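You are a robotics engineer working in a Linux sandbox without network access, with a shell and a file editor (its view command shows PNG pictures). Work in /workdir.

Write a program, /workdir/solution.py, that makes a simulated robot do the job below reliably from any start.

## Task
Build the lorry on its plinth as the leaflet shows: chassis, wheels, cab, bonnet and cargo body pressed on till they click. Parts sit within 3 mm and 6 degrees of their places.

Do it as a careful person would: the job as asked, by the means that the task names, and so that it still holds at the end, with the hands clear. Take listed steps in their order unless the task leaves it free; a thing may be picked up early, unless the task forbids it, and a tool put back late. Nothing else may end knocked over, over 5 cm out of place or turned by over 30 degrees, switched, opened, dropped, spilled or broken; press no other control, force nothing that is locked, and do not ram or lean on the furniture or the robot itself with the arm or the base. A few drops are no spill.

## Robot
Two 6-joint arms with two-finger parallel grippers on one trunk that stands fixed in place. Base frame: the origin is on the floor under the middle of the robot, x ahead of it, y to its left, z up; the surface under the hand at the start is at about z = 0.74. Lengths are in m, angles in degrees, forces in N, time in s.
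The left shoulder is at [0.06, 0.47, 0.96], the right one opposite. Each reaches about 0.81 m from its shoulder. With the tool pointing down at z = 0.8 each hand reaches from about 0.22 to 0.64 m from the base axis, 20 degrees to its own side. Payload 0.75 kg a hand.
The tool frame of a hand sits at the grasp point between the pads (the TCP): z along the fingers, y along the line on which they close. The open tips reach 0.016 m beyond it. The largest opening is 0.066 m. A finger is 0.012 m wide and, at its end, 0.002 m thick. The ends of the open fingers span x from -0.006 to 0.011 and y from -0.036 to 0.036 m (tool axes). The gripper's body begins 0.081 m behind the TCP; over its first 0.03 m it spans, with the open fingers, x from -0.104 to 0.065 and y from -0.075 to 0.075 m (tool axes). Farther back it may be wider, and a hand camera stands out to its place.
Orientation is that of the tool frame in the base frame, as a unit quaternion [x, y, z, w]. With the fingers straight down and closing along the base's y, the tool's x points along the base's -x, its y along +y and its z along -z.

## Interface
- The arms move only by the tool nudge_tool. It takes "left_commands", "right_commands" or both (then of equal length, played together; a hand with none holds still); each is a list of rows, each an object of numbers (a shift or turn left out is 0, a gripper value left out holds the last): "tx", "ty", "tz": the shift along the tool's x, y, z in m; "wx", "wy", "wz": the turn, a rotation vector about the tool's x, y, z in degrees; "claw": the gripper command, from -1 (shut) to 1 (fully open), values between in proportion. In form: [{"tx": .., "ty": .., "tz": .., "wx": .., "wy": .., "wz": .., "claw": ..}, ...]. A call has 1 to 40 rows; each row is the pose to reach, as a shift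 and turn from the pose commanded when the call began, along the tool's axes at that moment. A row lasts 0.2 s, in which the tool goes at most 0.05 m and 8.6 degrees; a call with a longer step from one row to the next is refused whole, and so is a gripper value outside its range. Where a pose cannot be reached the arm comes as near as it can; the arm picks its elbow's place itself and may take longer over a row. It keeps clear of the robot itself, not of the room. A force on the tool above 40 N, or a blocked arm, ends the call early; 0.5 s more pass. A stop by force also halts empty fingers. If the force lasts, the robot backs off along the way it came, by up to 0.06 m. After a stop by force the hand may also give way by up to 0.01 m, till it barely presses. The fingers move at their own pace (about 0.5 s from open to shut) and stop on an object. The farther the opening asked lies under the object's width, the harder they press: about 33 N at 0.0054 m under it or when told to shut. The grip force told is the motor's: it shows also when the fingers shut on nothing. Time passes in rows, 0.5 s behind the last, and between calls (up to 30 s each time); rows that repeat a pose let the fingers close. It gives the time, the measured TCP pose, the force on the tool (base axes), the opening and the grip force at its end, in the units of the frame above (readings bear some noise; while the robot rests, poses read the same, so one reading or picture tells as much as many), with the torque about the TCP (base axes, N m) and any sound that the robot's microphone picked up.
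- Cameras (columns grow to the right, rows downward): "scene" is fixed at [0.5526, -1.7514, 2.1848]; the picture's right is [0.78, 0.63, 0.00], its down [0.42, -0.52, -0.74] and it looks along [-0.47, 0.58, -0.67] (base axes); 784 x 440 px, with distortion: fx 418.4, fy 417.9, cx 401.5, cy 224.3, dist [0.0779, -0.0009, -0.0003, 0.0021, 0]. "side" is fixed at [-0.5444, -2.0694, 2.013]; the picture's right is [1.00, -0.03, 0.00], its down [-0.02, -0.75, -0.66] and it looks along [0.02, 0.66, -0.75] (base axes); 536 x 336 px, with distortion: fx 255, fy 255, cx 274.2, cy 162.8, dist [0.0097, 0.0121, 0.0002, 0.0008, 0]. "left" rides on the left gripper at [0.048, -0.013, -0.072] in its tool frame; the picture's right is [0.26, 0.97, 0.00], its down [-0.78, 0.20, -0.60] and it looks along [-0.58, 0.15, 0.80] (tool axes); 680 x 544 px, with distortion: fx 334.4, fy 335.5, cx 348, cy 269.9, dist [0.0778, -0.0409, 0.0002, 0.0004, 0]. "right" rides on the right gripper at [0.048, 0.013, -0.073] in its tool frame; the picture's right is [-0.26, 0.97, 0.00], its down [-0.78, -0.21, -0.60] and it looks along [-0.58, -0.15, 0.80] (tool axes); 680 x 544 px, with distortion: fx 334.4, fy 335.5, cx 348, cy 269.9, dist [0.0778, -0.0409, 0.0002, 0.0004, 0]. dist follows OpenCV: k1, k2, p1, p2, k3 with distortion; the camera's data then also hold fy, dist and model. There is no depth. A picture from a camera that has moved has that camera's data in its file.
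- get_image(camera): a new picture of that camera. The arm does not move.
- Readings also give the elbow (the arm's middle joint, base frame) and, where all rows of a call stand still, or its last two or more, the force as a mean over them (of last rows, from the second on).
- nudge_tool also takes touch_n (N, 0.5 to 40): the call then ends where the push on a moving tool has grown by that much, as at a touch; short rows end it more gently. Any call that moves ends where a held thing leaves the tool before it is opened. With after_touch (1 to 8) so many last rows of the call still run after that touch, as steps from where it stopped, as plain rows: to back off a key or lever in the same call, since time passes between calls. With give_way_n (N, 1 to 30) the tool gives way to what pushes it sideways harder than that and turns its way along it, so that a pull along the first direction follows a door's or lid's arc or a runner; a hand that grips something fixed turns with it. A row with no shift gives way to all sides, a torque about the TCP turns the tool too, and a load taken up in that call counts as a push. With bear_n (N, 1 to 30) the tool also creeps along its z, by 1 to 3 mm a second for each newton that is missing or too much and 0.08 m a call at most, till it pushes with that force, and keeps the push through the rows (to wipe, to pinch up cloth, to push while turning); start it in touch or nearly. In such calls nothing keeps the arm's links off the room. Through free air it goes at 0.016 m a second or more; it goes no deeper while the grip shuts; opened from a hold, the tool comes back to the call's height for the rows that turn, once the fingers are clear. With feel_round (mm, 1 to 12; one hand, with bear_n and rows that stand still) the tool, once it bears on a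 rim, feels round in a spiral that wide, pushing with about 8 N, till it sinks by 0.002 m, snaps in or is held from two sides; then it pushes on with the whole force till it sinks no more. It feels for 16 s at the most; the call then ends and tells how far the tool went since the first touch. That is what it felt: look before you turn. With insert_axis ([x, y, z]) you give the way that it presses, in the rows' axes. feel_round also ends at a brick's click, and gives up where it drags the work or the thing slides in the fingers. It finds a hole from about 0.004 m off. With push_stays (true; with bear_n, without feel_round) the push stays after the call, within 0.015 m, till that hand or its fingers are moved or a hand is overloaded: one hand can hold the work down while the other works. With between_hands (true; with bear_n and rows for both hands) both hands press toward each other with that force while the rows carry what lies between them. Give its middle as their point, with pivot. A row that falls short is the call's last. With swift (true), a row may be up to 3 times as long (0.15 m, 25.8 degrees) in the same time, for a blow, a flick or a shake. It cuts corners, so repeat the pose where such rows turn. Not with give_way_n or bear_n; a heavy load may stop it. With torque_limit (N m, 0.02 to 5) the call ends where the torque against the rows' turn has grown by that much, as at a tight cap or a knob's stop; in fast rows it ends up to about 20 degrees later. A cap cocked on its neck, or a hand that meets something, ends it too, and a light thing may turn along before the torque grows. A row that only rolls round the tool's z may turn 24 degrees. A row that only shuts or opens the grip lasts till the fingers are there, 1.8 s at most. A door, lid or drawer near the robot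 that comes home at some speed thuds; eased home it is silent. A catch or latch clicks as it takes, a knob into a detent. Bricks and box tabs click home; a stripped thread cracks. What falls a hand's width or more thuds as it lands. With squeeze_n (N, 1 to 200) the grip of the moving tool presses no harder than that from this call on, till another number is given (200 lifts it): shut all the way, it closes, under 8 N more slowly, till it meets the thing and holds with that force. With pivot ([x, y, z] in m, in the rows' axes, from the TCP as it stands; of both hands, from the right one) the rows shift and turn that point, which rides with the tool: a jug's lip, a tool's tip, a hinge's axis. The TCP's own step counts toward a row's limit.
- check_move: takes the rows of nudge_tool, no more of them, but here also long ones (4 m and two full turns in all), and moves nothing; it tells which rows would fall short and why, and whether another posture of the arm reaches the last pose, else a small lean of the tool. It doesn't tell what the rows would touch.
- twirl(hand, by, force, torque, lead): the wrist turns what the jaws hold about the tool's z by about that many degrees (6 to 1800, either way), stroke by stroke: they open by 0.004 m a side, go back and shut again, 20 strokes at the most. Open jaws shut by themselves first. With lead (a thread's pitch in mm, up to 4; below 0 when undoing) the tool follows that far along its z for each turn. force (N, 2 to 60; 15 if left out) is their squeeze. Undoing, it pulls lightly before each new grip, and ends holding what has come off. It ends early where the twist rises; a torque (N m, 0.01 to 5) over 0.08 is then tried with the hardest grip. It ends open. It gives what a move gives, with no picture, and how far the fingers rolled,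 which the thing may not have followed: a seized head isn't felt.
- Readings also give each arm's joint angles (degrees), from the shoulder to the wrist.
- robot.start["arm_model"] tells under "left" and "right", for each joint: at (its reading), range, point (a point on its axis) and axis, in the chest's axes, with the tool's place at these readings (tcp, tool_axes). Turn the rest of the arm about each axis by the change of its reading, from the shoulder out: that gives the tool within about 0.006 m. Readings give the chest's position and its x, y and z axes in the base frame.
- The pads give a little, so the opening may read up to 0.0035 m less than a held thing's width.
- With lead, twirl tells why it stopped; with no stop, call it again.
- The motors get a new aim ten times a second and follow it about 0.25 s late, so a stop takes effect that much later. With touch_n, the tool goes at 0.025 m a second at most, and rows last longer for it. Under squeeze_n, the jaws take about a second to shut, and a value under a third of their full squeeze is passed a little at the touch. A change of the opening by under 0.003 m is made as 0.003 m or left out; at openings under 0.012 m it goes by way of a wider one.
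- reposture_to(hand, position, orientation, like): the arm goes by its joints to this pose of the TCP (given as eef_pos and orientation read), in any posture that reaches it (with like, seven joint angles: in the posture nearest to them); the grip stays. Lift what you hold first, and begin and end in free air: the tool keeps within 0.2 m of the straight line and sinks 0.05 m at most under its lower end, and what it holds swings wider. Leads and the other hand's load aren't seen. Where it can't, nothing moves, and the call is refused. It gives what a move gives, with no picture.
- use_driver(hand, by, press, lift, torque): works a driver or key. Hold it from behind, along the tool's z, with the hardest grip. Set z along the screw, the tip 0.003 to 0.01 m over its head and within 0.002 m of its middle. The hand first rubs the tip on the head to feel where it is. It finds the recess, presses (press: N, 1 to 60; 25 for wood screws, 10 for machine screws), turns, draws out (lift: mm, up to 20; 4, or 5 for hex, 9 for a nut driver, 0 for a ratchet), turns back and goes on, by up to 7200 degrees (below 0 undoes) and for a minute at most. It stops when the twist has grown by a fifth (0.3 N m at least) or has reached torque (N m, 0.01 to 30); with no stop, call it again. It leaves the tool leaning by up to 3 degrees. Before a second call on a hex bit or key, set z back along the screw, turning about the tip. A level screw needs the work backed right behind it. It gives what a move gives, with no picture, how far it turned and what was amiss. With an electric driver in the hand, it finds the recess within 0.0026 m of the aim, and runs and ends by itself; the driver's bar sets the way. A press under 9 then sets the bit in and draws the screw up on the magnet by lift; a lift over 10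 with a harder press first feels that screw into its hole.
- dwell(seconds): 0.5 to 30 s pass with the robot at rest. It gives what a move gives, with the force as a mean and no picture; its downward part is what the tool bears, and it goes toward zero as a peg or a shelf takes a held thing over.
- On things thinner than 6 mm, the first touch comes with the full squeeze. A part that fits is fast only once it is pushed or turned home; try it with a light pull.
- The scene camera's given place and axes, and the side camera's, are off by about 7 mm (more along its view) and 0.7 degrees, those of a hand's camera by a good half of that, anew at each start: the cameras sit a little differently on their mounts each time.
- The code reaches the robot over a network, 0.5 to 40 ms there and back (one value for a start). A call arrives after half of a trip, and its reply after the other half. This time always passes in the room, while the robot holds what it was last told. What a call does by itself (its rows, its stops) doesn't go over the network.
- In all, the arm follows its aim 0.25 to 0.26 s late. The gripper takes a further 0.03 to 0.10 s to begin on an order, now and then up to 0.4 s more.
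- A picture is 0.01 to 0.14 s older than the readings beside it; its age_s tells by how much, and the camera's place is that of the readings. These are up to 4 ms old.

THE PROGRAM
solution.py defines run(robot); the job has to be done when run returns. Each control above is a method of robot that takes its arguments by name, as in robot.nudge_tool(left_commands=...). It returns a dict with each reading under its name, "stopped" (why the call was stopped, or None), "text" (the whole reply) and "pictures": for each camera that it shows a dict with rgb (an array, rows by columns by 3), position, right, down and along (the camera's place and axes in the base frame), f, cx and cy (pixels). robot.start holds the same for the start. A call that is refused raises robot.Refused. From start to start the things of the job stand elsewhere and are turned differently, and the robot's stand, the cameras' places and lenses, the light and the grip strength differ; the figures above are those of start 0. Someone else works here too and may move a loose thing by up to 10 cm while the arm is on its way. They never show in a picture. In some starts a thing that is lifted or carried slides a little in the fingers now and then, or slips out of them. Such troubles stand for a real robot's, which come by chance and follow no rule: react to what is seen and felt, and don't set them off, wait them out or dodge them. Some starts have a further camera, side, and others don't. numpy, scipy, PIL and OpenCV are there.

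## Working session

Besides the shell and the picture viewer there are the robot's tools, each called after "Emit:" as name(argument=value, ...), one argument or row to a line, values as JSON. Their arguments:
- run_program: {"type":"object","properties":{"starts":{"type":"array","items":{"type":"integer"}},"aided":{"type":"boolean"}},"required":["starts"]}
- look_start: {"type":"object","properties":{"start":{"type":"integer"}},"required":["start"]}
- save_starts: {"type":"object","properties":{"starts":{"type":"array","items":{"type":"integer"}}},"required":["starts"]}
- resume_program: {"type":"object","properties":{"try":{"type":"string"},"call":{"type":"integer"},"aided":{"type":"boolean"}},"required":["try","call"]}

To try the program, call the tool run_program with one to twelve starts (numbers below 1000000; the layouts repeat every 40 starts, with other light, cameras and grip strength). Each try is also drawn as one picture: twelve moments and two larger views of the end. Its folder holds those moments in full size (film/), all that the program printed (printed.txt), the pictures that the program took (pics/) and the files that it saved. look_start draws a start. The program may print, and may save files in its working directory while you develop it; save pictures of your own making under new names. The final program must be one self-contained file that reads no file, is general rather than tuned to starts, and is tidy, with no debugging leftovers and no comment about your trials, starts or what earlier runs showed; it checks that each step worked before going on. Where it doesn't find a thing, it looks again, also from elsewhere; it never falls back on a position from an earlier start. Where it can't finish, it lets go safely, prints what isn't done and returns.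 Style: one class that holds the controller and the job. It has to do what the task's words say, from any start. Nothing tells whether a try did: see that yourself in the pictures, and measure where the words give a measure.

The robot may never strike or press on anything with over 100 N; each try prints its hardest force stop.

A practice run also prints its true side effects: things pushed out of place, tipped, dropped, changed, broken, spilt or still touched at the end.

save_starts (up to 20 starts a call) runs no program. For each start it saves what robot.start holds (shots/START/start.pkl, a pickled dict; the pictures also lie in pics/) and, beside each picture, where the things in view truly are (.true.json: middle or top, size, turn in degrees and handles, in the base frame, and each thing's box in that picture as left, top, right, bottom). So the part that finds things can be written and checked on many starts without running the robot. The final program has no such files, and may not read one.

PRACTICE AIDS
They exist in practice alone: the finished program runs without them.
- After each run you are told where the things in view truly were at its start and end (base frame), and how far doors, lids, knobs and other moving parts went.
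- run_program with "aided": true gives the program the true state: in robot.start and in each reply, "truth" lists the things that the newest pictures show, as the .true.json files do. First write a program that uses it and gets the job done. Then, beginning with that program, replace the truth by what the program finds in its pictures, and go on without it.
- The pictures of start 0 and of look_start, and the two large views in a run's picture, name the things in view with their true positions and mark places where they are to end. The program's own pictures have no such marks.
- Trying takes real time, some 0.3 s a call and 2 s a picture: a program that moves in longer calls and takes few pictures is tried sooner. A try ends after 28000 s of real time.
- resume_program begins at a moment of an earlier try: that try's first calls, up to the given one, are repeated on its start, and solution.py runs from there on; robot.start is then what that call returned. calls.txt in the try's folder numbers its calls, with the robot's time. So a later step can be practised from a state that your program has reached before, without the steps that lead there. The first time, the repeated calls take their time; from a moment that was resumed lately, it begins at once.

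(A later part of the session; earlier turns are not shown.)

Emit:
run_program(
  starts=[3,5,6,9,11,13,17,20,24,27,28,36],
)

```text
start 3: the program ran to its end; ended at 442 s after 153 calls; force stops 0; side effects: none; picture: runs/013_start3/film.png
truly, at the start (base frame, m): slate plinth middle [0.362, 0.045, 0.768], turned -89.0 degrees; lorry engine middle [0.433, 0.502, 0.763], turned -167.0 degrees; lorry radiator middle [0.265, 0.483, 0.77], turned -7.0 degrees; lorry seat middle [0.443, 0.436, 0.77], turned 100.0 degrees; lorry seat middle [0.392, 0.429, 0.77], turned 152.0 degrees; steering column middle [0.391, 0.288, 0.767], turned 71.0 degrees; lorry windscreen middle [0.5, -0.253, 0.767], turned -90.0 degrees; cab roof middle [0.478, -0.131, 0.756], turned -90.0 degrees; lorry fuel tank middle [0.482, 0.443, 0.763], turned -90.0 degrees; oil drum middle [0.402, -0.144, 0.769], turned 48.0 degrees; oil drum middle [0.42, -0.303, 0.769], turned -130.0 degrees; tailgate middle [0.458, -0.253, 0.761], turned -90.0 degrees; lorry chassis middle [0.365, 0.188, 0.764], turned 91.0 degrees; lorry cab middle [0.478, 0.335, 0.787], turned -90.0 degrees; lorry bonnet middle [0.327, 0.351, 0.773], turned -90.0 degrees; cargo body middle [0.272, -0.108, 0.772], turned -91.0 degrees
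truly, at the end (base frame, m): slate plinth middle [0.356, 0.046, 0.768], turned -89.0 degrees; lorry engine middle [0.518, 0.563, 0.757], turned 125.0 degrees; lorry radiator middle [0.263, 0.483, 0.77], turned -7.0 degrees; lorry seat middle [0.541, 0.39, 0.751], turned 36.0 degrees; lorry seat middle [0.392, 0.429, 0.77], turned 152.0 degrees; steering column middle [0.391, 0.288, 0.767], turned 72.0 degrees; lorry windscreen middle [0.5, -0.253, 0.767], turned -90.0 degrees; cab roof middle [0.478, -0.131, 0.756], turned -90.0 degrees; lorry fuel tank middle [0.521, 0.446, 0.758], turned -39.0 degrees; oil drum middle [0.402, -0.144, 0.769], turned 48.0 degrees; oil drum middle [0.42, -0.303, 0.769], turned -130.0 degrees; tailgate middle [0.458, -0.253, 0.761], turned -90.0 degrees; lorry chassis middle [0.385, 0.51, 0.761], turned 88.0 degrees; lorry cab middle [0.478, 0.335, 0.787], turned -90.0 degrees; lorry bonnet middle [0.327, 0.351, 0.773], turned -90.0 degrees; cargo body middle [0.272, -0.108, 0.772], turned -91.0 degrees
Not done: step 0 chassis

start 5: the program ran to its end; ended at 980 s after 490 calls; force stops 0; side effects: lorry seat is still touched; picture: runs/013_start5/film.png
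truly, at the start (base frame, m): slate plinth middle [0.4, 0.106, 0.768], turned -94.0 degrees; lorry engine middle [0.267, 0.415, 0.765], turned 78.0 degrees; lorry radiator middle [0.383, 0.549, 0.762], turned 7.0 degrees; lorry seat middle [0.477, 0.524, 0.77], turned -55.0 degrees; lorry seat middle [0.459, 0.432, 0.77], turned -45.0 degrees; steering column middle [0.458, 0.373, 0.767], turned -90.0 degrees; lorry windscreen middle [0.549, -0.204, 0.767], turned -88.0 degrees; cab roof middle [0.522, -0.083, 0.756], turned -88.0 degrees; lorry fuel tank middle [0.532, 0.493, 0.763], turned -90.0 degrees; oil drum middle [0.452, -0.076, 0.769], turned -115.0 degrees; oil drum middle [0.266, -0.22, 0.769], turned 68.0 degrees; tailgate middle [0.507, -0.206, 0.761], turned -88.0 degrees; lorry chassis middle [0.408, 0.267, 0.764], turned -90.0 degrees; lorry cab middle [0.528, 0.385, 0.787], turned -90.0 degrees; lorry bonnet middle [0.377, 0.401, 0.773], turned -90.0 degrees; cargo body middle [0.284, -0.067, 0.772], turned -2.0 degrees
truly, at the end (base frame, m): slate plinth middle [0.401, 0.106, 0.768], turned -94.0 degrees; lorry engine middle [0.305, 0.113, 0.815], turned -94.0 degrees; lorry radiator middle [0.269, 0.115, 0.82], turned -95.0 degrees; lorry seat middle [0.38, 0.086, 0.829], turned -93.0 degrees; lorry seat middle [0.332, 0.473, 1.017], turned 89.0 degrees; steering column middle [0.356, 0.088, 0.827], turned 163.0 degrees; lorry windscreen middle [0.549, -0.204, 0.767], turned -88.0 degrees; cab roof middle [0.522, -0.083, 0.756], turned -88.0 degrees; lorry fuel tank middle [0.532, 0.493, 0.763], turned -90.0 degrees; oil drum middle [0.452, -0.076, 0.769], turned -115.0 degrees; oil drum middle [0.266, -0.22, 0.769], turned 68.0 degrees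; tailgate middle [0.507, -0.206, 0.761], turned -88.0 degrees; lorry chassis middle [0.399, 0.106, 0.79], turned -94.0 degrees; lorry cab middle [0.37, 0.108, 0.838], turned -94.0 degrees; lorry bonnet middle [0.304, 0.113, 0.817], turned -94.0 degrees; cargo body middle [0.284, -0.067, 0.772], turned -2.0 degrees
Not done: step 11 seat

start 6: the program ran to its end; ended at 1067 s after 463 calls; force stops 0; side effects: none; picture: runs/013_start6/film.png
truly, at the start (base frame, m): slate plinth middle [0.464, 0.064, 0.768], turned -91.0 degrees; lorry engine middle [0.338, 0.317, 0.765], turned -90.0 degrees; lorry radiator middle [0.332, 0.387, 0.77], turned -90.0 degrees; lorry seat middle [0.541, 0.482, 0.77], turned -51.0 degrees; lorry seat middle [0.508, 0.375, 0.77], turned -27.0 degrees; steering column middle [0.5, 0.305, 0.767], turned 128.0 degrees; lorry windscreen middle [0.585, -0.252, 0.767], turned -91.0 degrees; cab roof middle [0.566, -0.091, 0.756], turned 148.0 degrees; lorry fuel tank middle [0.615, 0.444, 0.763], turned -65.0 degrees; oil drum middle [0.514, -0.039, 0.754], turned 178.0 degrees; oil drum middle [0.481, -0.245, 0.769], turned 92.0 degrees; tailgate middle [0.543, -0.251, 0.761], turned -91.0 degrees; lorry chassis middle [0.458, 0.217, 0.764], turned -90.0 degrees; lorry cab middle [0.578, 0.335, 0.787], turned -90.0 degrees; lorry bonnet middle [0.427, 0.351, 0.773], turned -90.0 degrees; cargo body middle [0.338, -0.123, 0.772], turned -136.0 degrees
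truly, at the end (base frame, m): slate plinth middle [0.464, 0.05, 0.768], turned -92.0 degrees; lorry engine middle [0.338, 0.317, 0.765], turned -90.0 degrees; lorry radiator middle [0.332, 0.387, 0.77], turned -90.0 degrees; lorry seat middle [0.541, 0.482, 0.77], turned -51.0 degrees; lorry seat middle [0.508, 0.375, 0.77], turned -27.0 degrees; steering column middle [0.5, 0.305, 0.767], turned 128.0 degrees; lorry windscreen middle [0.585, -0.25, 0.767], turned -91.0 degrees; cab roof middle [0.568, -0.098, 0.756], turned 151.0 degrees; lorry fuel tank middle [0.615, 0.444, 0.763], turned -65.0 degrees; oil drum middle [0.484, -0.044, 0.754], turned 114.0 degrees; oil drum middle [0.481, -0.244, 0.769], turned 93.0 degrees; tailgate middle [0.543, -0.25, 0.761], turned -91.0 degrees; lorry chassis middle [0.462, 0.051, 0.791], turned -92.0 degrees; lorry cab middle [0.578, 0.335, 0.787], turned -90.0 degrees; lorry bonnet middle [0.427, 0.351, 0.773], turned -90.0 degrees; cargo body middle [0.337, -0.123, 0.772], turned -136.0 degrees
Not done: step 2 wheel

start 9: the program did not end by itself; ended at 82 s after 30 calls; force stops 0; side effects: none; picture: runs/013_start9/film.png
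truly, at the start (base frame, m): slate plinth middle [0.408, 0.093, 0.768], turned -92.0 degrees; lorry engine middle [0.288, 0.367, 0.765], turned -90.0 degrees; lorry radiator middle [0.378, 0.475, 0.77], turned 1.0 degrees; lorry seat middle [0.467, 0.502, 0.77], turned 13.0 degrees; lorry seat middle [0.29, 0.424, 0.77], turned 40.0 degrees; steering column middle [0.464, 0.343, 0.767], turned 72.0 degrees; lorry windscreen middle [0.55, -0.203, 0.767], turned -90.0 degrees; cab roof middle [0.528, -0.081, 0.756], turned -90.0 degrees; lorry fuel tank middle [0.532, 0.493, 0.763], turned -90.0 degrees; oil drum middle [0.436, -0.022, 0.769], turned -65.0 degrees; oil drum middle [0.508, -0.3, 0.769], turned -177.0 degrees; tailgate middle [0.508, -0.203, 0.761], turned -90.0 degrees; lorry chassis middle [0.408, 0.267, 0.764], turned -90.0 degrees; lorry cab middle [0.528, 0.385, 0.787], turned -90.0 degrees; lorry bonnet middle [0.377, 0.401, 0.773], turned -90.0 degrees; cargo body middle [0.289, -0.082, 0.772], turned 176.0 degrees
truly, at the end (base frame, m): slate plinth middle [0.408, 0.093, 0.768], turned -92.0 degrees; lorry engine middle [0.288, 0.367, 0.765], turned -90.0 degrees; lorry radiator middle [0.378, 0.475, 0.77], turned 1.0 degrees; lorry seat middle [0.467, 0.502, 0.77], turned 13.0 degrees; lorry seat middle [0.29, 0.424, 0.77], turned 40.0 degrees; steering column middle [0.464, 0.343, 0.767], turned 72.0 degrees; lorry windscreen middle [0.55, -0.203, 0.767], turned -90.0 degrees; cab roof middle [0.528, -0.081, 0.756], turned -90.0 degrees; lorry fuel tank middle [0.532, 0.493, 0.763], turned -90.0 degrees; oil drum middle [0.436, -0.022, 0.769], turned -65.0 degrees; oil drum middle [0.508, -0.3, 0.769], turned -177.0 degrees; tailgate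 middle [0.508, -0.203, 0.761], turned -90.0 degrees; lorry chassis middle [0.408, 0.267, 0.764], turned -90.0 degrees; lorry cab middle [0.528, 0.385, 0.787], turned -90.0 degrees; lorry bonnet middle [0.377, 0.401, 0.773], turned -90.0 degrees; cargo body middle [0.289, -0.082, 0.772], turned 176.0 degrees

start 11: the program ran to its end; ended at 1338 s after 581 calls; force stops 0; side effects: none; picture: runs/013_start11/film.png
truly, at the start (base frame, m): slate plinth middle [0.555, 0.055, 0.768], turned -92.0 degrees; lorry engine middle [0.438, 0.317, 0.765], turned -90.0 degrees; lorry radiator middle [0.457, 0.413, 0.77], turned 175.0 degrees; lorry seat middle [0.447, 0.517, 0.753], turned -100.0 degrees; lorry seat middle [0.589, 0.505, 0.762], turned 176.0 degrees; steering column middle [0.59, 0.288, 0.767], turned 18.0 degrees; lorry windscreen middle [0.7, -0.253, 0.767], turned -90.0 degrees; cab roof middle [0.666, -0.113, 0.756], turned -104.0 degrees; lorry fuel tank middle [0.682, 0.443, 0.763], turned -90.0 degrees; oil drum middle [0.59, -0.111, 0.769], turned -90.0 degrees; oil drum middle [0.554, -0.199, 0.769], turned 127.0 degrees; tailgate middle [0.658, -0.253, 0.761], turned -90.0 degrees; lorry chassis middle [0.558, 0.217, 0.764], turned -90.0 degrees; lorry cab middle [0.678, 0.335, 0.787], turned -90.0 degrees; lorry bonnet middle [0.527, 0.351, 0.773], turned -90.0 degrees; cargo body middle [0.43, -0.128, 0.772], turned 101.0 degrees
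truly, at the end (base frame, m): slate plinth middle [0.548, 0.07, 0.768], turned -100.0 degrees; lorry engine middle [0.438, 0.324, 0.765], turned -91.0 degrees; lorry radiator middle [0.458, 0.419, 0.77], turned 174.0 degrees; lorry seat middle [0.446, 0.521, 0.753], turned -101.0 degrees; lorry seat middle [0.589, 0.506, 0.762], turned 179.0 degrees; steering column middle [0.589, 0.292, 0.767], turned 17.0 degrees; lorry windscreen middle [0.701, -0.247, 0.767], turned -89.0 degrees; cab roof middle [0.665, -0.108, 0.756], turned -103.0 degrees; lorry fuel tank middle [0.684, 0.445, 0.763], turned -91.0 degrees; oil drum middle [0.588, -0.107, 0.769], turned -89.0 degrees; oil drum middle [0.554, -0.195, 0.769], turned 128.0 degrees; tailgate middle [0.659, -0.248, 0.761], turned -89.0 degrees; lorry chassis middle [0.546, 0.071, 0.79], turned -100.0 degrees; lorry cab middle [0.678, 0.337, 0.787], turned -91.0 degrees; lorry bonnet middle [0.527, 0.356, 0.773], turned -91.0 degrees; cargo body middle [0.429, -0.126, 0.772], turned 102.0 degrees
Not done: step 3 wheel

start 13: the program ran to its end; ended at 857 s after 327 calls; force stops 0; side effects: lorry wheel is still touched; picture: runs/013_start13/film.png
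truly, at the start (base frame, m): slate plinth middle [0.465, 0.045, 0.768], turned -90.0 degrees; lorry engine middle [0.338, 0.317, 0.765], turned -90.0 degrees; lorry radiator middle [0.353, 0.36, 0.77], turned 20.0 degrees; lorry seat middle [0.41, 0.531, 0.752], turned -1.0 degrees; lorry seat middle [0.508, 0.52, 0.752], turned -19.0 degrees; steering column middle [0.487, 0.321, 0.767], turned -177.0 degrees; lorry windscreen middle [0.592, -0.256, 0.767], turned -90.0 degrees; cab roof middle [0.57, -0.134, 0.756], turned -90.0 degrees; lorry fuel tank middle [0.616, 0.453, 0.763], turned 176.0 degrees; oil drum middle [0.511, -0.083, 0.769], turned -176.0 degrees; oil drum middle [0.526, -0.365, 0.769], turned -85.0 degrees; tailgate middle [0.55, -0.256, 0.761], turned -90.0 degrees; lorry chassis middle [0.458, 0.217, 0.764], turned -90.0 degrees; lorry cab middle [0.572, 0.328, 0.778], turned 16.0 degrees; lorry bonnet middle [0.427, 0.351, 0.773], turned -90.0 degrees; cargo body middle [0.393, -0.121, 0.772], turned -132.0 degrees
truly, at the end (base frame, m): slate plinth middle [0.467, 0.034, 0.768], turned -93.0 degrees; lorry engine middle [0.338, 0.317, 0.765], turned -90.0 degrees; lorry radiator middle [0.353, 0.36, 0.77], turned 20.0 degrees; lorry seat middle [0.41, 0.531, 0.752], turned -1.0 degrees; lorry seat middle [0.508, 0.52, 0.752], turned -19.0 degrees; steering column middle [0.487, 0.321, 0.767], turned -177.0 degrees; lorry windscreen middle [0.592, -0.256, 0.767], turned -90.0 degrees; cab roof middle [0.57, -0.134, 0.756], turned -90.0 degrees; lorry fuel tank middle [0.616, 0.453, 0.763], turned 176.0 degrees; oil drum middle [0.511, -0.083, 0.769], turned -176.0 degrees; oil drum middle [0.526, -0.365, 0.769], turned -85.0 degrees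; tailgate middle [0.55, -0.256, 0.761], turned -90.0 degrees; lorry chassis middle [0.465, 0.034, 0.79], turned -93.0 degrees; lorry cab middle [0.572, 0.328, 0.778], turned 16.0 degrees; lorry bonnet middle [0.427, 0.351, 0.773], turned -90.0 degrees; cargo body middle [0.393, -0.121, 0.772], turned -132.0 degrees
Not done: step 2 wheel

start 17: the program ran to its end; ended at 1658 s after 652 calls; force stops 0; side effects: none; picture: runs/013_start17/film.png
truly, at the start (base frame, m): slate plinth middle [0.456, 0.024, 0.768], turned -88.0 degrees; lorry engine middle [0.338, 0.317, 0.765], turned -90.0 degrees; lorry radiator middle [0.341, 0.4, 0.77], turned 8.0 degrees; lorry seat middle [0.492, 0.453, 0.77], turned -63.0 degrees; lorry seat middle [0.417, 0.523, 0.753], turned -75.0 degrees; steering column middle [0.52, 0.395, 0.767], turned -110.0 degrees; lorry windscreen middle [0.6, -0.253, 0.767], turned -90.0 degrees; cab roof middle [0.578, -0.131, 0.756], turned -90.0 degrees; lorry fuel tank middle [0.582, 0.443, 0.763], turned -90.0 degrees; oil drum middle [0.505, -0.127, 0.769], turned 19.0 degrees; oil drum middle [0.338, -0.301, 0.769], turned 27.0 degrees; tailgate middle [0.558, -0.253, 0.761], turned -90.0 degrees; lorry chassis middle [0.458, 0.217, 0.764], turned -90.0 degrees; lorry cab middle [0.578, 0.335, 0.787], turned -90.0 degrees; lorry bonnet middle [0.429, 0.333, 0.773], turned 75.0 degrees; cargo body middle [0.372, -0.133, 0.772], turned -90.0 degrees
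truly, at the end (base frame, m): slate plinth middle [0.457, 0.025, 0.768], turned -88.0 degrees; lorry radiator middle [0.324, 0.021, 0.818], turned 92.0 degrees; lorry seat middle [0.492, 0.453, 0.77], turned -63.0 degrees; lorry seat middle [0.417, 0.523, 0.753], turned -75.0 degrees; steering column middle [0.413, 0.002, 0.827], turned -164.0 degrees; lorry windscreen middle [0.6, -0.253, 0.767], turned -90.0 degrees; cab roof middle [0.578, -0.131, 0.756], turned -90.0 degrees; lorry fuel tank middle [0.582, 0.443, 0.763], turned -90.0 degrees; oil drum middle [0.505, -0.127, 0.769], turned 19.0 degrees; oil drum middle [0.338, -0.301, 0.769], turned 27.0 degrees; tailgate middle [0.558, -0.253, 0.761], turned -90.0 degrees; lorry chassis middle [0.455, 0.025, 0.792], turned -88.0 degrees; lorry cab middle [0.424, 0.023, 0.839], turned -88.0 degrees; lorry bonnet middle [0.359, 0.022, 0.816], turned -89.0 degrees; cargo body middle [0.372, -0.133, 0.772], turned -90.0 degrees; lorry wheel middle [0.54, 0.069, 0.786], turned -174.0 degrees
Not done: step 9 steering

start 20: the program did not end by itself; ended at 85 s after 30 calls; force stops 0; side effects: none; picture: runs/013_start20/film.png
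truly, at the start (base frame, m): slate plinth middle [0.564, 0.053, 0.768], turned -84.0 degrees; lorry engine middle [0.42, 0.307, 0.765], turned 145.0 degrees; lorry radiator middle [0.432, 0.387, 0.77], turned -90.0 degrees; lorry seat middle [0.469, 0.547, 0.747], turned -173.0 degrees; lorry seat middle [0.591, 0.457, 0.77], turned 133.0 degrees; steering column middle [0.608, 0.323, 0.767], turned -90.0 degrees; lorry windscreen middle [0.7, -0.253, 0.767], turned -90.0 degrees; cab roof middle [0.667, -0.097, 0.756], turned -178.0 degrees; lorry fuel tank middle [0.682, 0.443, 0.763], turned -90.0 degrees; oil drum middle [0.563, -0.102, 0.769], turned -63.0 degrees; oil drum middle [0.508, -0.226, 0.769], turned 40.0 degrees; tailgate middle [0.658, -0.253, 0.761], turned -90.0 degrees; lorry chassis middle [0.558, 0.217, 0.764], turned -90.0 degrees; lorry cab middle [0.678, 0.335, 0.787], turned -90.0 degrees; lorry bonnet middle [0.527, 0.351, 0.773], turned -90.0 degrees; cargo body middle [0.472, -0.133, 0.772], turned -90.0 degrees
truly, at the end (base frame, m): slate plinth middle [0.564, 0.053, 0.768], turned -84.0 degrees; lorry engine middle [0.42, 0.307, 0.765], turned 145.0 degrees; lorry radiator middle [0.432, 0.387, 0.77], turned -90.0 degrees; lorry seat middle [0.591, 0.457, 0.77], turned 133.0 degrees; steering column middle [0.608, 0.323, 0.767], turned -90.0 degrees; lorry windscreen middle [0.7, -0.253, 0.767], turned -90.0 degrees; cab roof middle [0.667, -0.097, 0.756], turned -178.0 degrees; lorry fuel tank middle [0.682, 0.443, 0.763], turned -90.0 degrees; oil drum middle [0.563, -0.102, 0.769], turned -63.0 degrees; oil drum middle [0.508, -0.226, 0.769], turned 40.0 degrees; tailgate middle [0.658, -0.253, 0.761], turned -90.0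 degrees; lorry chassis middle [0.558, 0.217, 0.764], turned -90.0 degrees; lorry cab middle [0.678, 0.335, 0.787], turned -90.0 degrees; lorry bonnet middle [0.527, 0.351, 0.773], turned -90.0 degrees; cargo body middle [0.472, -0.133, 0.772], turned -90.0 degrees; lorry wheel middle [0.442, 0.453, 0.774], turned 150.0 degrees

start 24: the program ran to its end; ended at 1361 s after 649 calls; force stops 2, the hardest at 45 N; side effects: lorry wheel is still touched; picture: runs/013_start24/film.png
truly, at the start (base frame, m): slate plinth middle [0.465, 0.045, 0.768], turned -90.0 degrees; lorry engine middle [0.338, 0.317, 0.765], turned -90.0 degrees; lorry radiator middle [0.518, 0.475, 0.77], turned 129.0 degrees; lorry seat middle [0.428, 0.52, 0.753], turned -105.0 degrees; lorry seat middle [0.315, 0.396, 0.77], turned 36.0 degrees; steering column middle [0.508, 0.323, 0.767], turned -90.0 degrees; lorry windscreen middle [0.6, -0.253, 0.767], turned -90.0 degrees; cab roof middle [0.578, -0.11, 0.756], turned 106.0 degrees; lorry fuel tank middle [0.61, 0.425, 0.763], turned 153.0 degrees; oil drum middle [0.471, -0.041, 0.761], turned -142.0 degrees; oil drum middle [0.501, -0.196, 0.769], turned 179.0 degrees; tailgate middle [0.558, -0.253, 0.761], turned -90.0 degrees; lorry chassis middle [0.458, 0.217, 0.764], turned -90.0 degrees; lorry cab middle [0.578, 0.335, 0.787], turned -90.0 degrees; lorry bonnet middle [0.427, 0.351, 0.773], turned -90.0 degrees; cargo body middle [0.372, -0.133, 0.772], turned -90.0 degrees
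truly, at the end (base frame, m): slate plinth middle [0.469, 0.046, 0.768], turned -89.0 degrees; lorry engine middle [0.338, 0.316, 0.765], turned -90.0 degrees; lorry radiator middle [0.518, 0.475, 0.77], turned 129.0 degrees; lorry seat middle [0.434, 0.519, 0.753], turned -103.0 degrees; lorry seat middle [0.315, 0.396, 0.77], turned 36.0 degrees; steering column middle [0.469, 0.212, 0.757], turned -80.0 degrees; lorry windscreen middle [0.561, -0.253, 0.767], turned -90.0 degrees; cab roof middle [0.54, -0.11, 0.756], turned 106.0 degrees; lorry fuel tank middle [0.61, 0.425, 0.763], turned 153.0 degrees; oil drum middle [0.473, -0.045, 0.759], turned -154.0 degrees; oil drum middle [0.462, -0.196, 0.769], turned 178.0 degrees; tailgate middle [0.519, -0.253, 0.761], turned -90.0 degrees; lorry chassis middle [0.416, 0.333, 0.801], turned 83.0 degrees; lorry cab middle [0.633, 0.196, 0.787], turned -24.0 degrees; lorry bonnet middle [0.426, 0.351, 0.773], turned -90.0 degrees; cargo body middle [0.334, -0.132, 0.772], turned -90.0 degrees
Not done: step 4 wheel

start 27: the program ran to its end; ended at 924 s after 387 calls; force stops 0; side effects: none; picture: runs/013_start27/film.png
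truly, at the start (base frame, m): slate plinth middle [0.453, 0.029, 0.768], turned -88.0 degrees; lorry engine middle [0.338, 0.317, 0.765], turned -90.0 degrees; lorry radiator middle [0.332, 0.387, 0.77], turned -90.0 degrees; lorry seat middle [0.498, 0.483, 0.77], turned 70.0 degrees; lorry seat middle [0.525, 0.416, 0.77], turned 173.0 degrees; steering column middle [0.396, 0.511, 0.749], turned -161.0 degrees; lorry windscreen middle [0.6, -0.253, 0.767], turned -90.0 degrees; cab roof middle [0.57, -0.119, 0.756], turned 176.0 degrees; lorry fuel tank middle [0.582, 0.443, 0.763], turned -90.0 degrees; oil drum middle [0.473, -0.09, 0.769], turned 28.0 degrees; oil drum middle [0.322, -0.243, 0.769], turned 40.0 degrees; tailgate middle [0.558, -0.253, 0.761], turned -90.0 degrees; lorry chassis middle [0.458, 0.217, 0.764], turned -90.0 degrees; lorry cab middle [0.58, 0.326, 0.778], turned 72.0 degrees; lorry bonnet middle [0.427, 0.351, 0.773], turned -90.0 degrees; cargo body middle [0.372, -0.133, 0.772], turned -90.0 degrees
truly, at the end (base frame, m): slate plinth middle [0.447, 0.017, 0.768], turned -84.0 degrees; lorry engine middle [0.338, 0.317, 0.765], turned -90.0 degrees; lorry radiator middle [0.332, 0.387, 0.77], turned -90.0 degrees; lorry seat middle [0.498, 0.483, 0.77], turned 70.0 degrees; lorry seat middle [0.525, 0.416, 0.77], turned 173.0 degrees; lorry windscreen middle [0.6, -0.253, 0.767], turned -90.0 degrees; cab roof middle [0.57, -0.119, 0.756], turned 176.0 degrees; oil drum middle [0.473, -0.09, 0.769], turned 28.0 degrees; oil drum middle [0.322, -0.244, 0.769], turned 40.0 degrees; tailgate middle [0.558, -0.253, 0.761], turned -90.0 degrees; lorry chassis middle [0.445, 0.017, 0.791], turned -84.0 degrees; lorry cab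 middle [0.58, 0.326, 0.778], turned 72.0 degrees; lorry bonnet middle [0.427, 0.351, 0.773], turned -90.0 degrees; cargo body middle [0.372, -0.134, 0.772], turned -90.0 degrees; lorry wheel middle [0.358, 0.057, 0.779], turned -67.0 degrees; lorry wheel middle [0.432, 0.453, 0.774], turned 149.0 degrees
Not done: step 1 wheel

start 28: the program ran to its end; ended at 942 s after 414 calls; force stops 0; side effects: none; picture: runs/013_start28/film.png
truly, at the start (base frame, m): slate plinth middle [0.37, 0.053, 0.768], turned -91.0 degrees; lorry engine middle [0.231, 0.327, 0.765], turned -168.0 degrees; lorry radiator middle [0.324, 0.295, 0.77], turned 169.0 degrees; lorry seat middle [0.293, 0.491, 0.77], turned 179.0 degrees; lorry seat middle [0.421, 0.504, 0.767], turned -52.0 degrees; steering column middle [0.352, 0.498, 0.759], turned -168.0 degrees; lorry windscreen middle [0.499, -0.252, 0.767], turned -91.0 degrees; cab roof middle [0.468, -0.121, 0.756], turned -102.0 degrees; lorry fuel tank middle [0.482, 0.443, 0.763], turned -90.0 degrees; oil drum middle [0.369, -0.072, 0.769], turned -15.0 degrees; oil drum middle [0.453, -0.363, 0.769], turned -135.0 degrees; tailgate middle [0.457, -0.251, 0.761], turned -91.0 degrees; lorry chassis middle [0.358, 0.217, 0.764], turned -90.0 degrees; lorry cab middle [0.478, 0.335, 0.787], turned -90.0 degrees; lorry bonnet middle [0.326, 0.389, 0.773], turned -5.0 degrees; cargo body middle [0.272, -0.129, 0.772], turned -91.0 degrees
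truly, at the end (base frame, m): slate plinth middle [0.365, 0.043, 0.768], turned -86.0 degrees; lorry engine middle [0.231, 0.327, 0.765], turned -168.0 degrees; lorry radiator middle [0.324, 0.295, 0.77], turned 169.0 degrees; lorry seat middle [0.293, 0.491, 0.77], turned 179.0 degrees; lorry seat middle [0.421, 0.504, 0.767], turned -52.0 degrees; steering column middle [0.352, 0.498, 0.759], turned -168.0 degrees; lorry windscreen middle [0.499, -0.252, 0.767], turned -91.0 degrees; cab roof middle [0.468, -0.121, 0.756], turned -102.0 degrees; lorry fuel tank middle [0.482, 0.443, 0.763], turned -90.0 degrees; oil drum middle [0.369, -0.072, 0.769], turned -15.0 degrees; oil drum middle [0.453, -0.363, 0.769], turned -135.0 degrees; tailgate middle [0.457, -0.251, 0.761], turned -91.0 degrees; lorry chassis middle [0.363, 0.043, 0.791], turned -86.0 degrees; lorry cab middle [0.478, 0.335, 0.787], turned -90.0 degrees; lorry bonnet middle [0.326, 0.389, 0.773], turned -5.0 degrees; cargo body middle [0.272, -0.129, 0.772], turned -91.0 degrees
Not done: step 1 wheel

start 36: the program ran to its end; ended at 1548 s after 649 calls; force stops 0; side effects: none; picture: runs/013_start36/film.png
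truly, at the start (base frame, m): slate plinth middle [0.559, 0.043, 0.768], turned -84.0 degrees; lorry engine middle [0.438, 0.317, 0.765], turned -90.0 degrees; lorry radiator middle [0.432, 0.387, 0.77], turned -90.0 degrees; lorry seat middle [0.49, 0.503, 0.767], turned 55.0 degrees; lorry seat middle [0.605, 0.349, 0.77], turned 62.0 degrees; steering column middle [0.541, 0.489, 0.767], turned 9.0 degrees; lorry windscreen middle [0.7, -0.253, 0.767], turned -90.0 degrees; cab roof middle [0.678, -0.131, 0.756], turned -90.0 degrees; lorry fuel tank middle [0.682, 0.443, 0.763], turned -90.0 degrees; oil drum middle [0.598, -0.085, 0.769], turned -93.0 degrees; oil drum middle [0.681, -0.361, 0.769], turned -70.0 degrees; tailgate middle [0.658, -0.253, 0.761], turned -90.0 degrees; lorry chassis middle [0.558, 0.217, 0.764], turned -90.0 degrees; lorry cab middle [0.678, 0.335, 0.787], turned -90.0 degrees; lorry bonnet middle [0.527, 0.351, 0.773], turned -90.0 degrees; cargo body middle [0.472, -0.133, 0.772], turned -90.0 degrees
truly, at the end (base frame, m): slate plinth middle [0.628, 0.017, 0.768], turned -94.0 degrees; lorry engine middle [0.438, 0.317, 0.765], turned -90.0 degrees; lorry radiator middle [0.432, 0.387, 0.77], turned -90.0 degrees; lorry seat middle [0.49, 0.503, 0.767], turned 55.0 degrees; lorry seat middle [0.605, 0.349, 0.77], turned 61.0 degrees; lorry windscreen middle [0.687, -0.263, 0.767], turned -92.0 degrees; cab roof middle [0.67, -0.141, 0.756], turned -92.0 degrees; lorry fuel tank middle [0.682, 0.443, 0.763], turned -90.0 degrees; oil drum middle [0.591, -0.092, 0.769], turned -95.0 degrees; oil drum middle [0.663, -0.371, 0.769], turned -73.0 degrees; tailgate middle [0.645, -0.262, 0.761], turned -92.0 degrees; lorry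 chassis middle [0.727, 0.078, 0.782], turned -59.0 degrees; lorry cab middle [0.678, 0.335, 0.787], turned -90.0 degrees; lorry bonnet middle [0.527, 0.351, 0.773], turned -90.0 degrees; cargo body middle [0.464, -0.135, 0.772], turned -92.0 degrees; lorry wheel middle [0.621, 0.062, 0.786], turned -148.0 degrees
Not done: step 2 wheel
```

```bash
cd /workdir && cat src/c_see.py src/d_arm.py
```

```text
# ---------------------------------------------------------------- pictures

def tones(rgb):
    """Log brightness and two log colour ratios."""
    return np.log(np.asarray(rgb, np.float32) + 8) @ np.float32([[1 / 3, 1, -0.5], [1 / 3, -1, -0.5], [1 / 3, 0, 1]])


def develop(picture):
    """A picture freed of lens distortion, with its gradients and tones."""
    K = np.array([[picture['f'], 0, picture['cx']], [0, picture['fy'], picture['cy']], [0, 0, 1.0]])
    size = picture['rgb'].shape[1::-1]
    maps = cv2.initUndistortRectifyMap(K, np.array(picture['dist'], float), None, K, size, cv2.CV_32FC1)
    rgb = cv2.remap(picture['rgb'].astype(np.float32), *maps, cv2.INTER_CUBIC, borderMode=cv2.BORDER_REPLICATE)
    rgb = cv2.GaussianBlur(np.maximum(rgb, 0), (0, 0), 0.6)
    opponent = rgb @ np.float32([[1 / 3, 1.2, -0.5], [1 / 3, -1.2, -0.5], [1 / 3, 0, 1]])
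    inside = (maps[0] > 3) & (maps[0] < size[0] - 4) & (maps[1] > 3) & (maps[1] < size[1] - 4)
    return Record(rgb=rgb, tones=tones(rgb), focal=K.diagonal()[:2], centre=K[:2, 2], size=size, usable=inside,
                  dx=cv2.Sobel(opponent, -1, 1, 0, scale=1 / 8), dy=cv2.Sobel(opponent, -1, 0, 1, scale=1 / 8),
                  cast=np.zeros(3, np.float32))


def pixels(view, points):
    """Where points given in the camera's axes show."""
    return points[..., :2] / np.maximum(points[..., 2:], 1e-4) * view.focal + view.centre


def sight(view, uv):
    return unit(np.concatenate([(uv - view.centre) / view.focal, np.ones(uv.shape[:-1] + (1,))], -1))


def pixel_grid(low, high, pitch):
    return np.stack(np.meshgrid(*[np.arange(a, b, pitch, float) for a, b in zip(low, high)]), -1).reshape(-1, 2)


def usable(view, uv):
    u, v = np.clip(np.rint(uv[..., 0]), 0, view.size[0] - 1), np.clip(np.rint(uv[..., 1]), 0, view.size[1] - 1)
    return view.usable[v.astype(int), u.astype(int)]


def sample(image, uv):
    grid = uv.reshape(len(uv), -1, 2).astype(np.float32)
    return cv2.remap(image, grid, None, cv2.INTER_LINEAR, borderMode=cv2.BORDER_REPLICATE).reshape(uv.shape[:-1] + (-1,))


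def outline(view, items, chosen, pitch=4.0):
    """Points on the visible edges of the chosen items, all posed in the camera's axes, and the paints beside them."""
    found = []
    for index in chosen:
        form, T = items[index]
        eye = form.points + T[:3, 3] @ T[:3, :3]
        facing = (form.faces @ eye[..., None])[..., 0] < 0
        sharp = (form.faces[:, 0] * form.faces[:, 1]).sum(1) < 0.88
        k = np.flatnonzero((facing[:, 0] != facing[:, 1]) | facing[:, 0] & sharp)
        points = apply(T, form.points[k])
        uv = pixels(view, points)
        along = pixels(view, points + form.tangents[k] @ T[:3, :3].T * form.lengths[k, None]) - uv
        keep = (points[:, 2] > 0.02) & usable(view, uv) & (form.lottery[k] * pitch < np.linalg.norm(along, axis=1))
        found.append((np.full(keep.sum(), index), k[keep], points[keep], uv[keep], unit(along[keep, ::-1] * [1, -1])))
    item, k, points, uv, normal = map(np.concatenate, zip(*found))
    hit = cast(items, np.zeros(3), sight(view, np.concatenate([uv, uv - 1.4 * normal, uv + 1.4 * normal])))
    t, paint, facet = hit.t.reshape(3, -1), hit.paint.reshape(3, -1)[1:], hit.normal.reshape(3, -1, 3)[1:]
    distance = np.linalg.norm(points, axis=1)
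    differs = (paint[0] != paint[1]) | ((facet[0] * facet[1]).sum(1) < 0.85) | (np.abs(t[1] - t[2]) > 0.008)
    own = hit.item.reshape(3, -1)[1:] == item
    keep = (t[0] > distance - 0.0004) & differs & own.any(0) & ~((t[1:] < distance - 0.004) & (~own | (t[1:] < distance - 0.03))).any(0)
    return Record(item=item[keep], index=k[keep], points=points[keep], uv=uv[keep], normal=normal[keep],
                  paint=paint.T[keep], own=own.T[keep])


def likeness(view, seen, paint):
    """How well tones seen fit a paint, from 0 to 1; paint -1 stands for anything."""
    error = (seen - view.cast - TONES[paint]) / SPREADS[paint]
    return np.where(paint < 0, 0.5, (1 + (error * error).sum(-1) / 6) ** -3)


def edge_candidates(view, edges, reach):
    """For each edge point the best few picture edges along its normal: their offsets and merits."""
    offsets = np.arange(-reach - 1, reach + 1.1)
    normal, tangent = edges.normal[:, None], edges.normal[:, None, ::-1] * [1, -1]
    line = edges.uv[:, None] + offsets[:, None] * normal
    dx, dy = (sum(sample(g, line + s * tangent) for s in (-1.3, 0, 1.3)) / 3 for g in (view.dx, view.dy))
    across = np.linalg.norm(dx * normal[..., :1] + dy * normal[..., 1:], axis=2)
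    along = np.linalg.norm(dx * tangent[..., :1] + dy * tangent[..., 1:], axis=2)
    before, here, after = across[:, :-2], across[:, 1:-1], across[:, 2:]
    where = offsets[1:-1] + 0.5 * (before - after) / np.minimum(before - 2 * here + after, -1e-6)
    line = line[:, 1:-1]
    merit = (here > before) * (here >= after) * usable(view, line) * here ** 2 / (here ** 2 + 5 + 12 * along[:, 1:-1] ** 2)
    for side in (0, 1):
        seen = sample(view.tones, line + (4 * side - 2) * normal)
        merit = merit * (0.15 + 0.85 * likeness(view, seen, edges.paint[:, side, None]))
    best = np.argsort(-merit, axis=1)[:, :2 + reach // 4]
    return np.clip(np.take_along_axis(where, best, 1), -99, 99), np.take_along_axis(merit, best, 1)


def edge_rates(view, edges):
    """How far each edge point moves along its normal, in pixels, for a small motion in the camera's axes."""
    n, p = edges.normal * view.focal, edges.points
    pull = np.c_[n, -(n * p[:, :2]).sum(1) / p[:, 2]] / p[:, 2:]
    return np.c_[pull, np.cross(p, pull)]


def assign(offsets, merits, expected, blur):
    """Soft choice among the candidates: the offset to aim at and the trust in it."""
    weights = merits * np.exp(-0.5 * ((offsets - expected[:, None]) / np.reshape(blur, (-1, 1))) ** 2)
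    total = weights.sum(1)
    return (weights * offsets).sum(1) / (total + 1e-12), total / (total + 0.08)


def plausibility(view, paint, strictness=1.0):
    """The log likelihood of a paint at every other pixel."""
    error = (view.tones[::2, ::2].reshape(-1, 3) - view.cast - TONES[paint]) / SPREADS[paint] * np.float32([1, strictness, strictness])
    return -3 * np.log1p((error * error).sum(-1) / 6)


def evidence(view, form):
    """For a shape's paints, maps of how much better they explain the picture than the known backdrop does."""
    maps = np.zeros((len(PAINTS),) + view.usable[::2, ::2].shape, np.float32)
    for paint in set(form.paints):
        maps[paint] = (np.clip(plausibility(view, paint) - view.backdrop, -3, 2) * view.open).reshape(maps.shape[1:])
    return maps * view.usable[::2, ::2]


def support(view, maps, camera, form, middles, turns, count=None):
    """The evidence, in pixels, that a shape has its middle at each of many points with the given turns."""
    eyes = np.einsum('hi,hij->hj', camera[:3, 3] - middles, turns)
    aspect = (eyes @ DIRECTIONS.T).argmax(1)
    points = form.aspects.points[aspect, :count] @ np.float32(np.swapaxes(turns, 1, 2) @ camera[:3, :3])
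    points += np.float32(apply(inverse(camera), middles))[:, None]
    u, v = (np.clip(points[..., k] / np.maximum(points[..., 2], 0.01) * np.float32(view.focal[k] / 2) + np.float32(view.centre[k] / 2 + 0.5),
                    0, maps.shape[2 - k] - 1).astype(int) for k in (0, 1))
    return maps[form.aspects.paints[aspect, :count], v, u].mean(1) * form.aspects.areas[aspect] * view.focal.prod() / (eyes ** 2).sum(1)


def coverage(view, maps, form, T):
    """The evidence, in pixels, for a shape posed in the camera's axes."""
    uv = pixels(view, apply(T, np.vstack(form.corners))) / 2
    low, high = (np.clip(corner, 0, maps.shape[:0:-1]).astype(int) for corner in (uv.min(0), uv.max(0) + 1))
    pitch = 1 + int(max(high - low) / 100)
    grid = pixel_grid(low, high, pitch).astype(int)
    paint = cast([(form, T)], np.zeros(3), sight(view, 2 * grid)).paint
    return 4 * pitch ** 2 * maps[paint, grid[:, 1], grid[:, 0]][paint >= 0].sum()


def distinct(kind, size, middles, turns, count):
    """The indices of the first few poses that differ clearly from those before them."""
    axes = turns[:, :, 2] if kind in ROUND else turns.reshape(-1, 9) / np.sqrt(2)
    kept, left = [], np.arange(len(middles))
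    while len(left) and len(kept) < count:
        kept.append(left[0])
        apart = np.linalg.norm(axes[left] - axes[left[0]], axis=1)
        if kind in REVERSIBLE:
            apart = np.minimum(apart, np.linalg.norm(axes[left] - axes[left[0]] * np.tile([-1, -1, 1], 3), axis=1))
        left = left[(apart > 0.6) | (np.linalg.norm(middles[left] - middles[left[0]], axis=1) > 0.015 + 0.15 * size)]
    return kept


# ---------------------------------------------------------------- the arm (side 1 is the left one; degrees)

TABLE = 0.74
UPPER_ARM, FOREARM, HAND, CRANK = 0.30594, 0.3, 0.1997, 11.31
JOINT_LOW, JOINT_HIGH = np.array([-100, -95, 22, -140, 9, -170]), np.array([120, 68, 165, 140, 122, 170])
FULL_OPENING = 0.066
PINCH_POINT = np.array([0.0036, 0, 0.012])
TIP_CORNERS = np.array([[x, y, 0.0157] for x in (-0.0014, 0.0086) for y in (-0.002, 0.002)])
# How far each joint gives under load, in degrees per N m.
COMPLIANCE = np.array([0.39, 0.145, 0.18, 0.8, 0.32, 4.5])


def about(axis, degrees):
    """Turns about a unit axis by any array of angles."""
    K, angles = np.cross(np.eye(3), axis), np.radians(degrees)[..., None, None]
    return np.eye(3) + np.sin(angles) * K + (1 - np.cos(angles)) * (K @ K)


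def forward(side, q):
    """The tool pose for one or many sets of joint angles, with each joint's axis and a point on it."""
    q = np.asarray(q, float)
    waist = about(Z, -side * q[..., 0])
    fore = waist @ about(Y, q[..., 1] + q[..., 2])
    rolled = fore @ about(Z, -side * q[..., 3])
    tool = np.tile(np.eye(4), q.shape[:-1] + (1, 1))
    tool[..., :3, :3] = rolled @ about(Y, q[..., 4]) @ about(Z, -side * q[..., 5])
    shoulder = np.zeros(q.shape[:-1] + (3,)) + [0.06, 0.47 * side, 0.96]
    elbow = shoulder + (waist @ about(Y, q[..., 1] + CRANK))[..., 2] * UPPER_ARM
    wrist = elbow + fore[..., 2] * FOREARM
    tool[..., :3, 3] = wrist + tool[..., :3, 2] * HAND
    axes = [-side * waist[..., 2], waist[..., 1], waist[..., 1], -side * fore[..., 2], rolled[..., 1], -side * tool[..., :3, 2]]
    return Record(tool=tool, axes=np.stack(axes, -2), points=np.stack([shoulder, shoulder, elbow, wrist, wrist, wrist], -2))


def joints_for(side, T):
    """Joint angles for one or many tool poses; out of reach, the elbow comes out straight."""
    wrist = T[..., :3, 3] - T[..., :3, 2] * HAND - [0.06, 0.47 * side, 0.96]
    cosine = ((wrist ** 2).sum(-1) - UPPER_ARM ** 2 - FOREARM ** 2) / (2 * UPPER_ARM * FOREARM)
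    bend = np.arccos(np.clip(cosine, -1, 1))
    waist = np.degrees(np.arctan2(wrist[..., 1], wrist[..., 0]))
    lift = np.degrees(np.arctan2(np.hypot(wrist[..., 0], wrist[..., 1]), wrist[..., 2])
                      - np.arctan2(FOREARM * np.sin(bend), UPPER_ARM + FOREARM * np.cos(bend)))
    M = np.swapaxes(about(Z, waist) @ about(Y, lift + np.degrees(bend)), -1, -2) @ T[..., :3, :3]
    roll, pitch, spin = np.degrees([np.arctan2(M[..., 1, 2], M[..., 0, 2]), np.arccos(np.clip(M[..., 2, 2], -1, 1)),
                                    np.arctan2(M[..., 2, 1], -M[..., 2, 0])])
    return np.stack([-side * waist, lift - CRANK, np.degrees(bend) + CRANK, -side * roll, pitch, -side * spin], -1)


def joint_room(q):
    return np.minimum(q - JOINT_LOW, JOINT_HIGH - q).min(-1)


def gravity_load(side, q):
    """The weight of the arm as a torque on each joint, per unit of the tool's reach."""
    chain = forward(side, q)
    masses = np.stack([chain.points[..., 2, :], chain.points[..., 3, :], chain.tool[..., :3, 3]], -2)
    carried = np.array([[0, 0, 0], [1.5, 1.2, 0.6], [0, 1.2, 0.6], [0, 0, 3], [0, 0, 3], [0, 0, 0]])
    levers = carried @ masses - carried.sum(1)[:, None] * chain.points
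    return (np.cross(levers, -Z) * chain.axes).sum(-1)


def give(side, q, force, point):
    """How far the joints give when a point in the tool's axes pushes with a force."""
    chain = forward(side, q)
    levers = (chain.tool @ np.r_[point, 1])[..., None, :3] - chain.points
    return (np.cross(levers, force) * chain.axes).sum(-1) * COMPLIANCE


def downward_turns():
    """Tool orientations of all spins that lean by up to 50 degrees from straight down."""
    leans = [turn(Z, heading) @ turn(Y, 180 - lean) for lean in range(0, 51, 10) for heading in range(0, 360, 20 if lean else 360)]
    return (np.array(leans)[:, None] @ about(Z, np.arange(0, 360, 22.5))).reshape(-1, 3, 3)


def opening_for(width, play):
    return float(np.clip(width + 2 * play, 0.013, FULL_OPENING))


def camera_mount(side):
    u, _, v = np.linalg.svd(np.array([[0.257 * side, 0.9665, 0], [-0.775, 0.206 * side, -0.597], [-0.577, 0.153 * side, 0.802]]).T)
    return pose((0.0477, -0.0125 * side, -0.0725), u @ v)


def finger_solids():
    """One finger, with y counted outward from its tip's inner face."""
    cuts = [((-1.4, 8.6), (-0.1, 1.9), 15.7), ((-19.1, 17.9), (5, 23.3), -32), ((-26, 24.5), (6.5, 26), -41),
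            ((-27, 27.5), (7, 26.5), -48), ((-24, 23), (7.5, 26.5), -55), ((-24, 23), (7.5, 26.5), -78)]
    rings = [box(x, y, (z, z), 'finger')[0] for x, y, z in cuts]
    return [(a, b, 'finger') for a, b in zip(rings, rings[1:])]


def hand_solids():
    """Rail, motor, housing, camera and wrist."""
    return [box((-27, 25), span(78), (-101, -77), 'finger'), box((-40, 20), span(22), (-135, -101), 'finger'),
            box((-112, -40), span(23), (-138, -95), 'finger'), box((36, 68), span(26), (-93, -77), 'finger'),
            box((50, 68), span(26), (-77, -62), 'finger'), box(span(38), span(38), (-215, -135), 'finger')]


def skin(solids, spacing):
    """Points all over the faces of four-sided solids, in metres."""
    points = []
    for a, b, _ in solids:
        sizes = [max(np.linalg.norm(r[j] - r[0]) for r in (a, b)) for j in (1, 3)] + [np.linalg.norm(b[0] - a[0])]
        grid = np.stack(np.meshgrid(*[np.linspace(0, 1, int(size / spacing) + 2) for size in sizes]), -1).reshape(-1, 3)
        u, v, w = grid[(grid % 1 == 0).any(1)].T[..., None]
        low, high = (r[0] + u * (r[1] - r[0]) + v * (r[3] - r[0]) for r in (a, b))
        points.append(low + w * (high - low))
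    points = np.vstack(points) / 1000
    return points[cKDTree(points).indices]


def clearance(items, poses, points, radii, limit):
    """For balls that take each of many poses, the least gap to the (shape, pose) items, up to limit."""
    least, count = np.full(len(poses), limit), -(-len(points) // 40)
    picks = np.resize(np.arange(len(points)), (count, min(40, len(points))))
    points, radii = points[picks], np.broadcast_to(radii, len(points))[picks]
    middles = (points.min(1) + points.max(1)) / 2
    reaches = (np.linalg.norm(points - middles[:, None], axis=2) + radii).max(1)[:, None] + limit
    for form, T in items:
        relative = inverse(T) @ poses
        local = middles @ np.swapaxes(relative[:, :3, :3], 1, 2) + relative[:, None, :3, 3]
        k, group = np.nonzero(((local + reaches > form.low) & (local - reaches < form.high)).all(2) & (least[:, None] > -0.01))
        if not len(k):
            continue
        local = (points[group] @ np.swapaxes(relative[k, :3, :3], 1, 2) + relative[k, None, :3, 3]).reshape(-1, 3)
        k, radius = np.repeat(k, picks.shape[1]), radii[group].ravel()
        near = ((local > form.low - limit - radii.max()) & (local < form.high + limit + radii.max())).all(1)
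        k, radius, local = k[near], radius[near], local[near]
        for planes, low, high in zip(form.planes, form.lows, form.highs) if len(k) else ():
            near = ((local > low - limit - radius.max()) & (local < high + limit + radius.max())).all(1)
            np.minimum.at(least, k[near], (local[near] @ planes[:, :3].T - planes[:, 3]).max(1) - radius[near])
    return least
```

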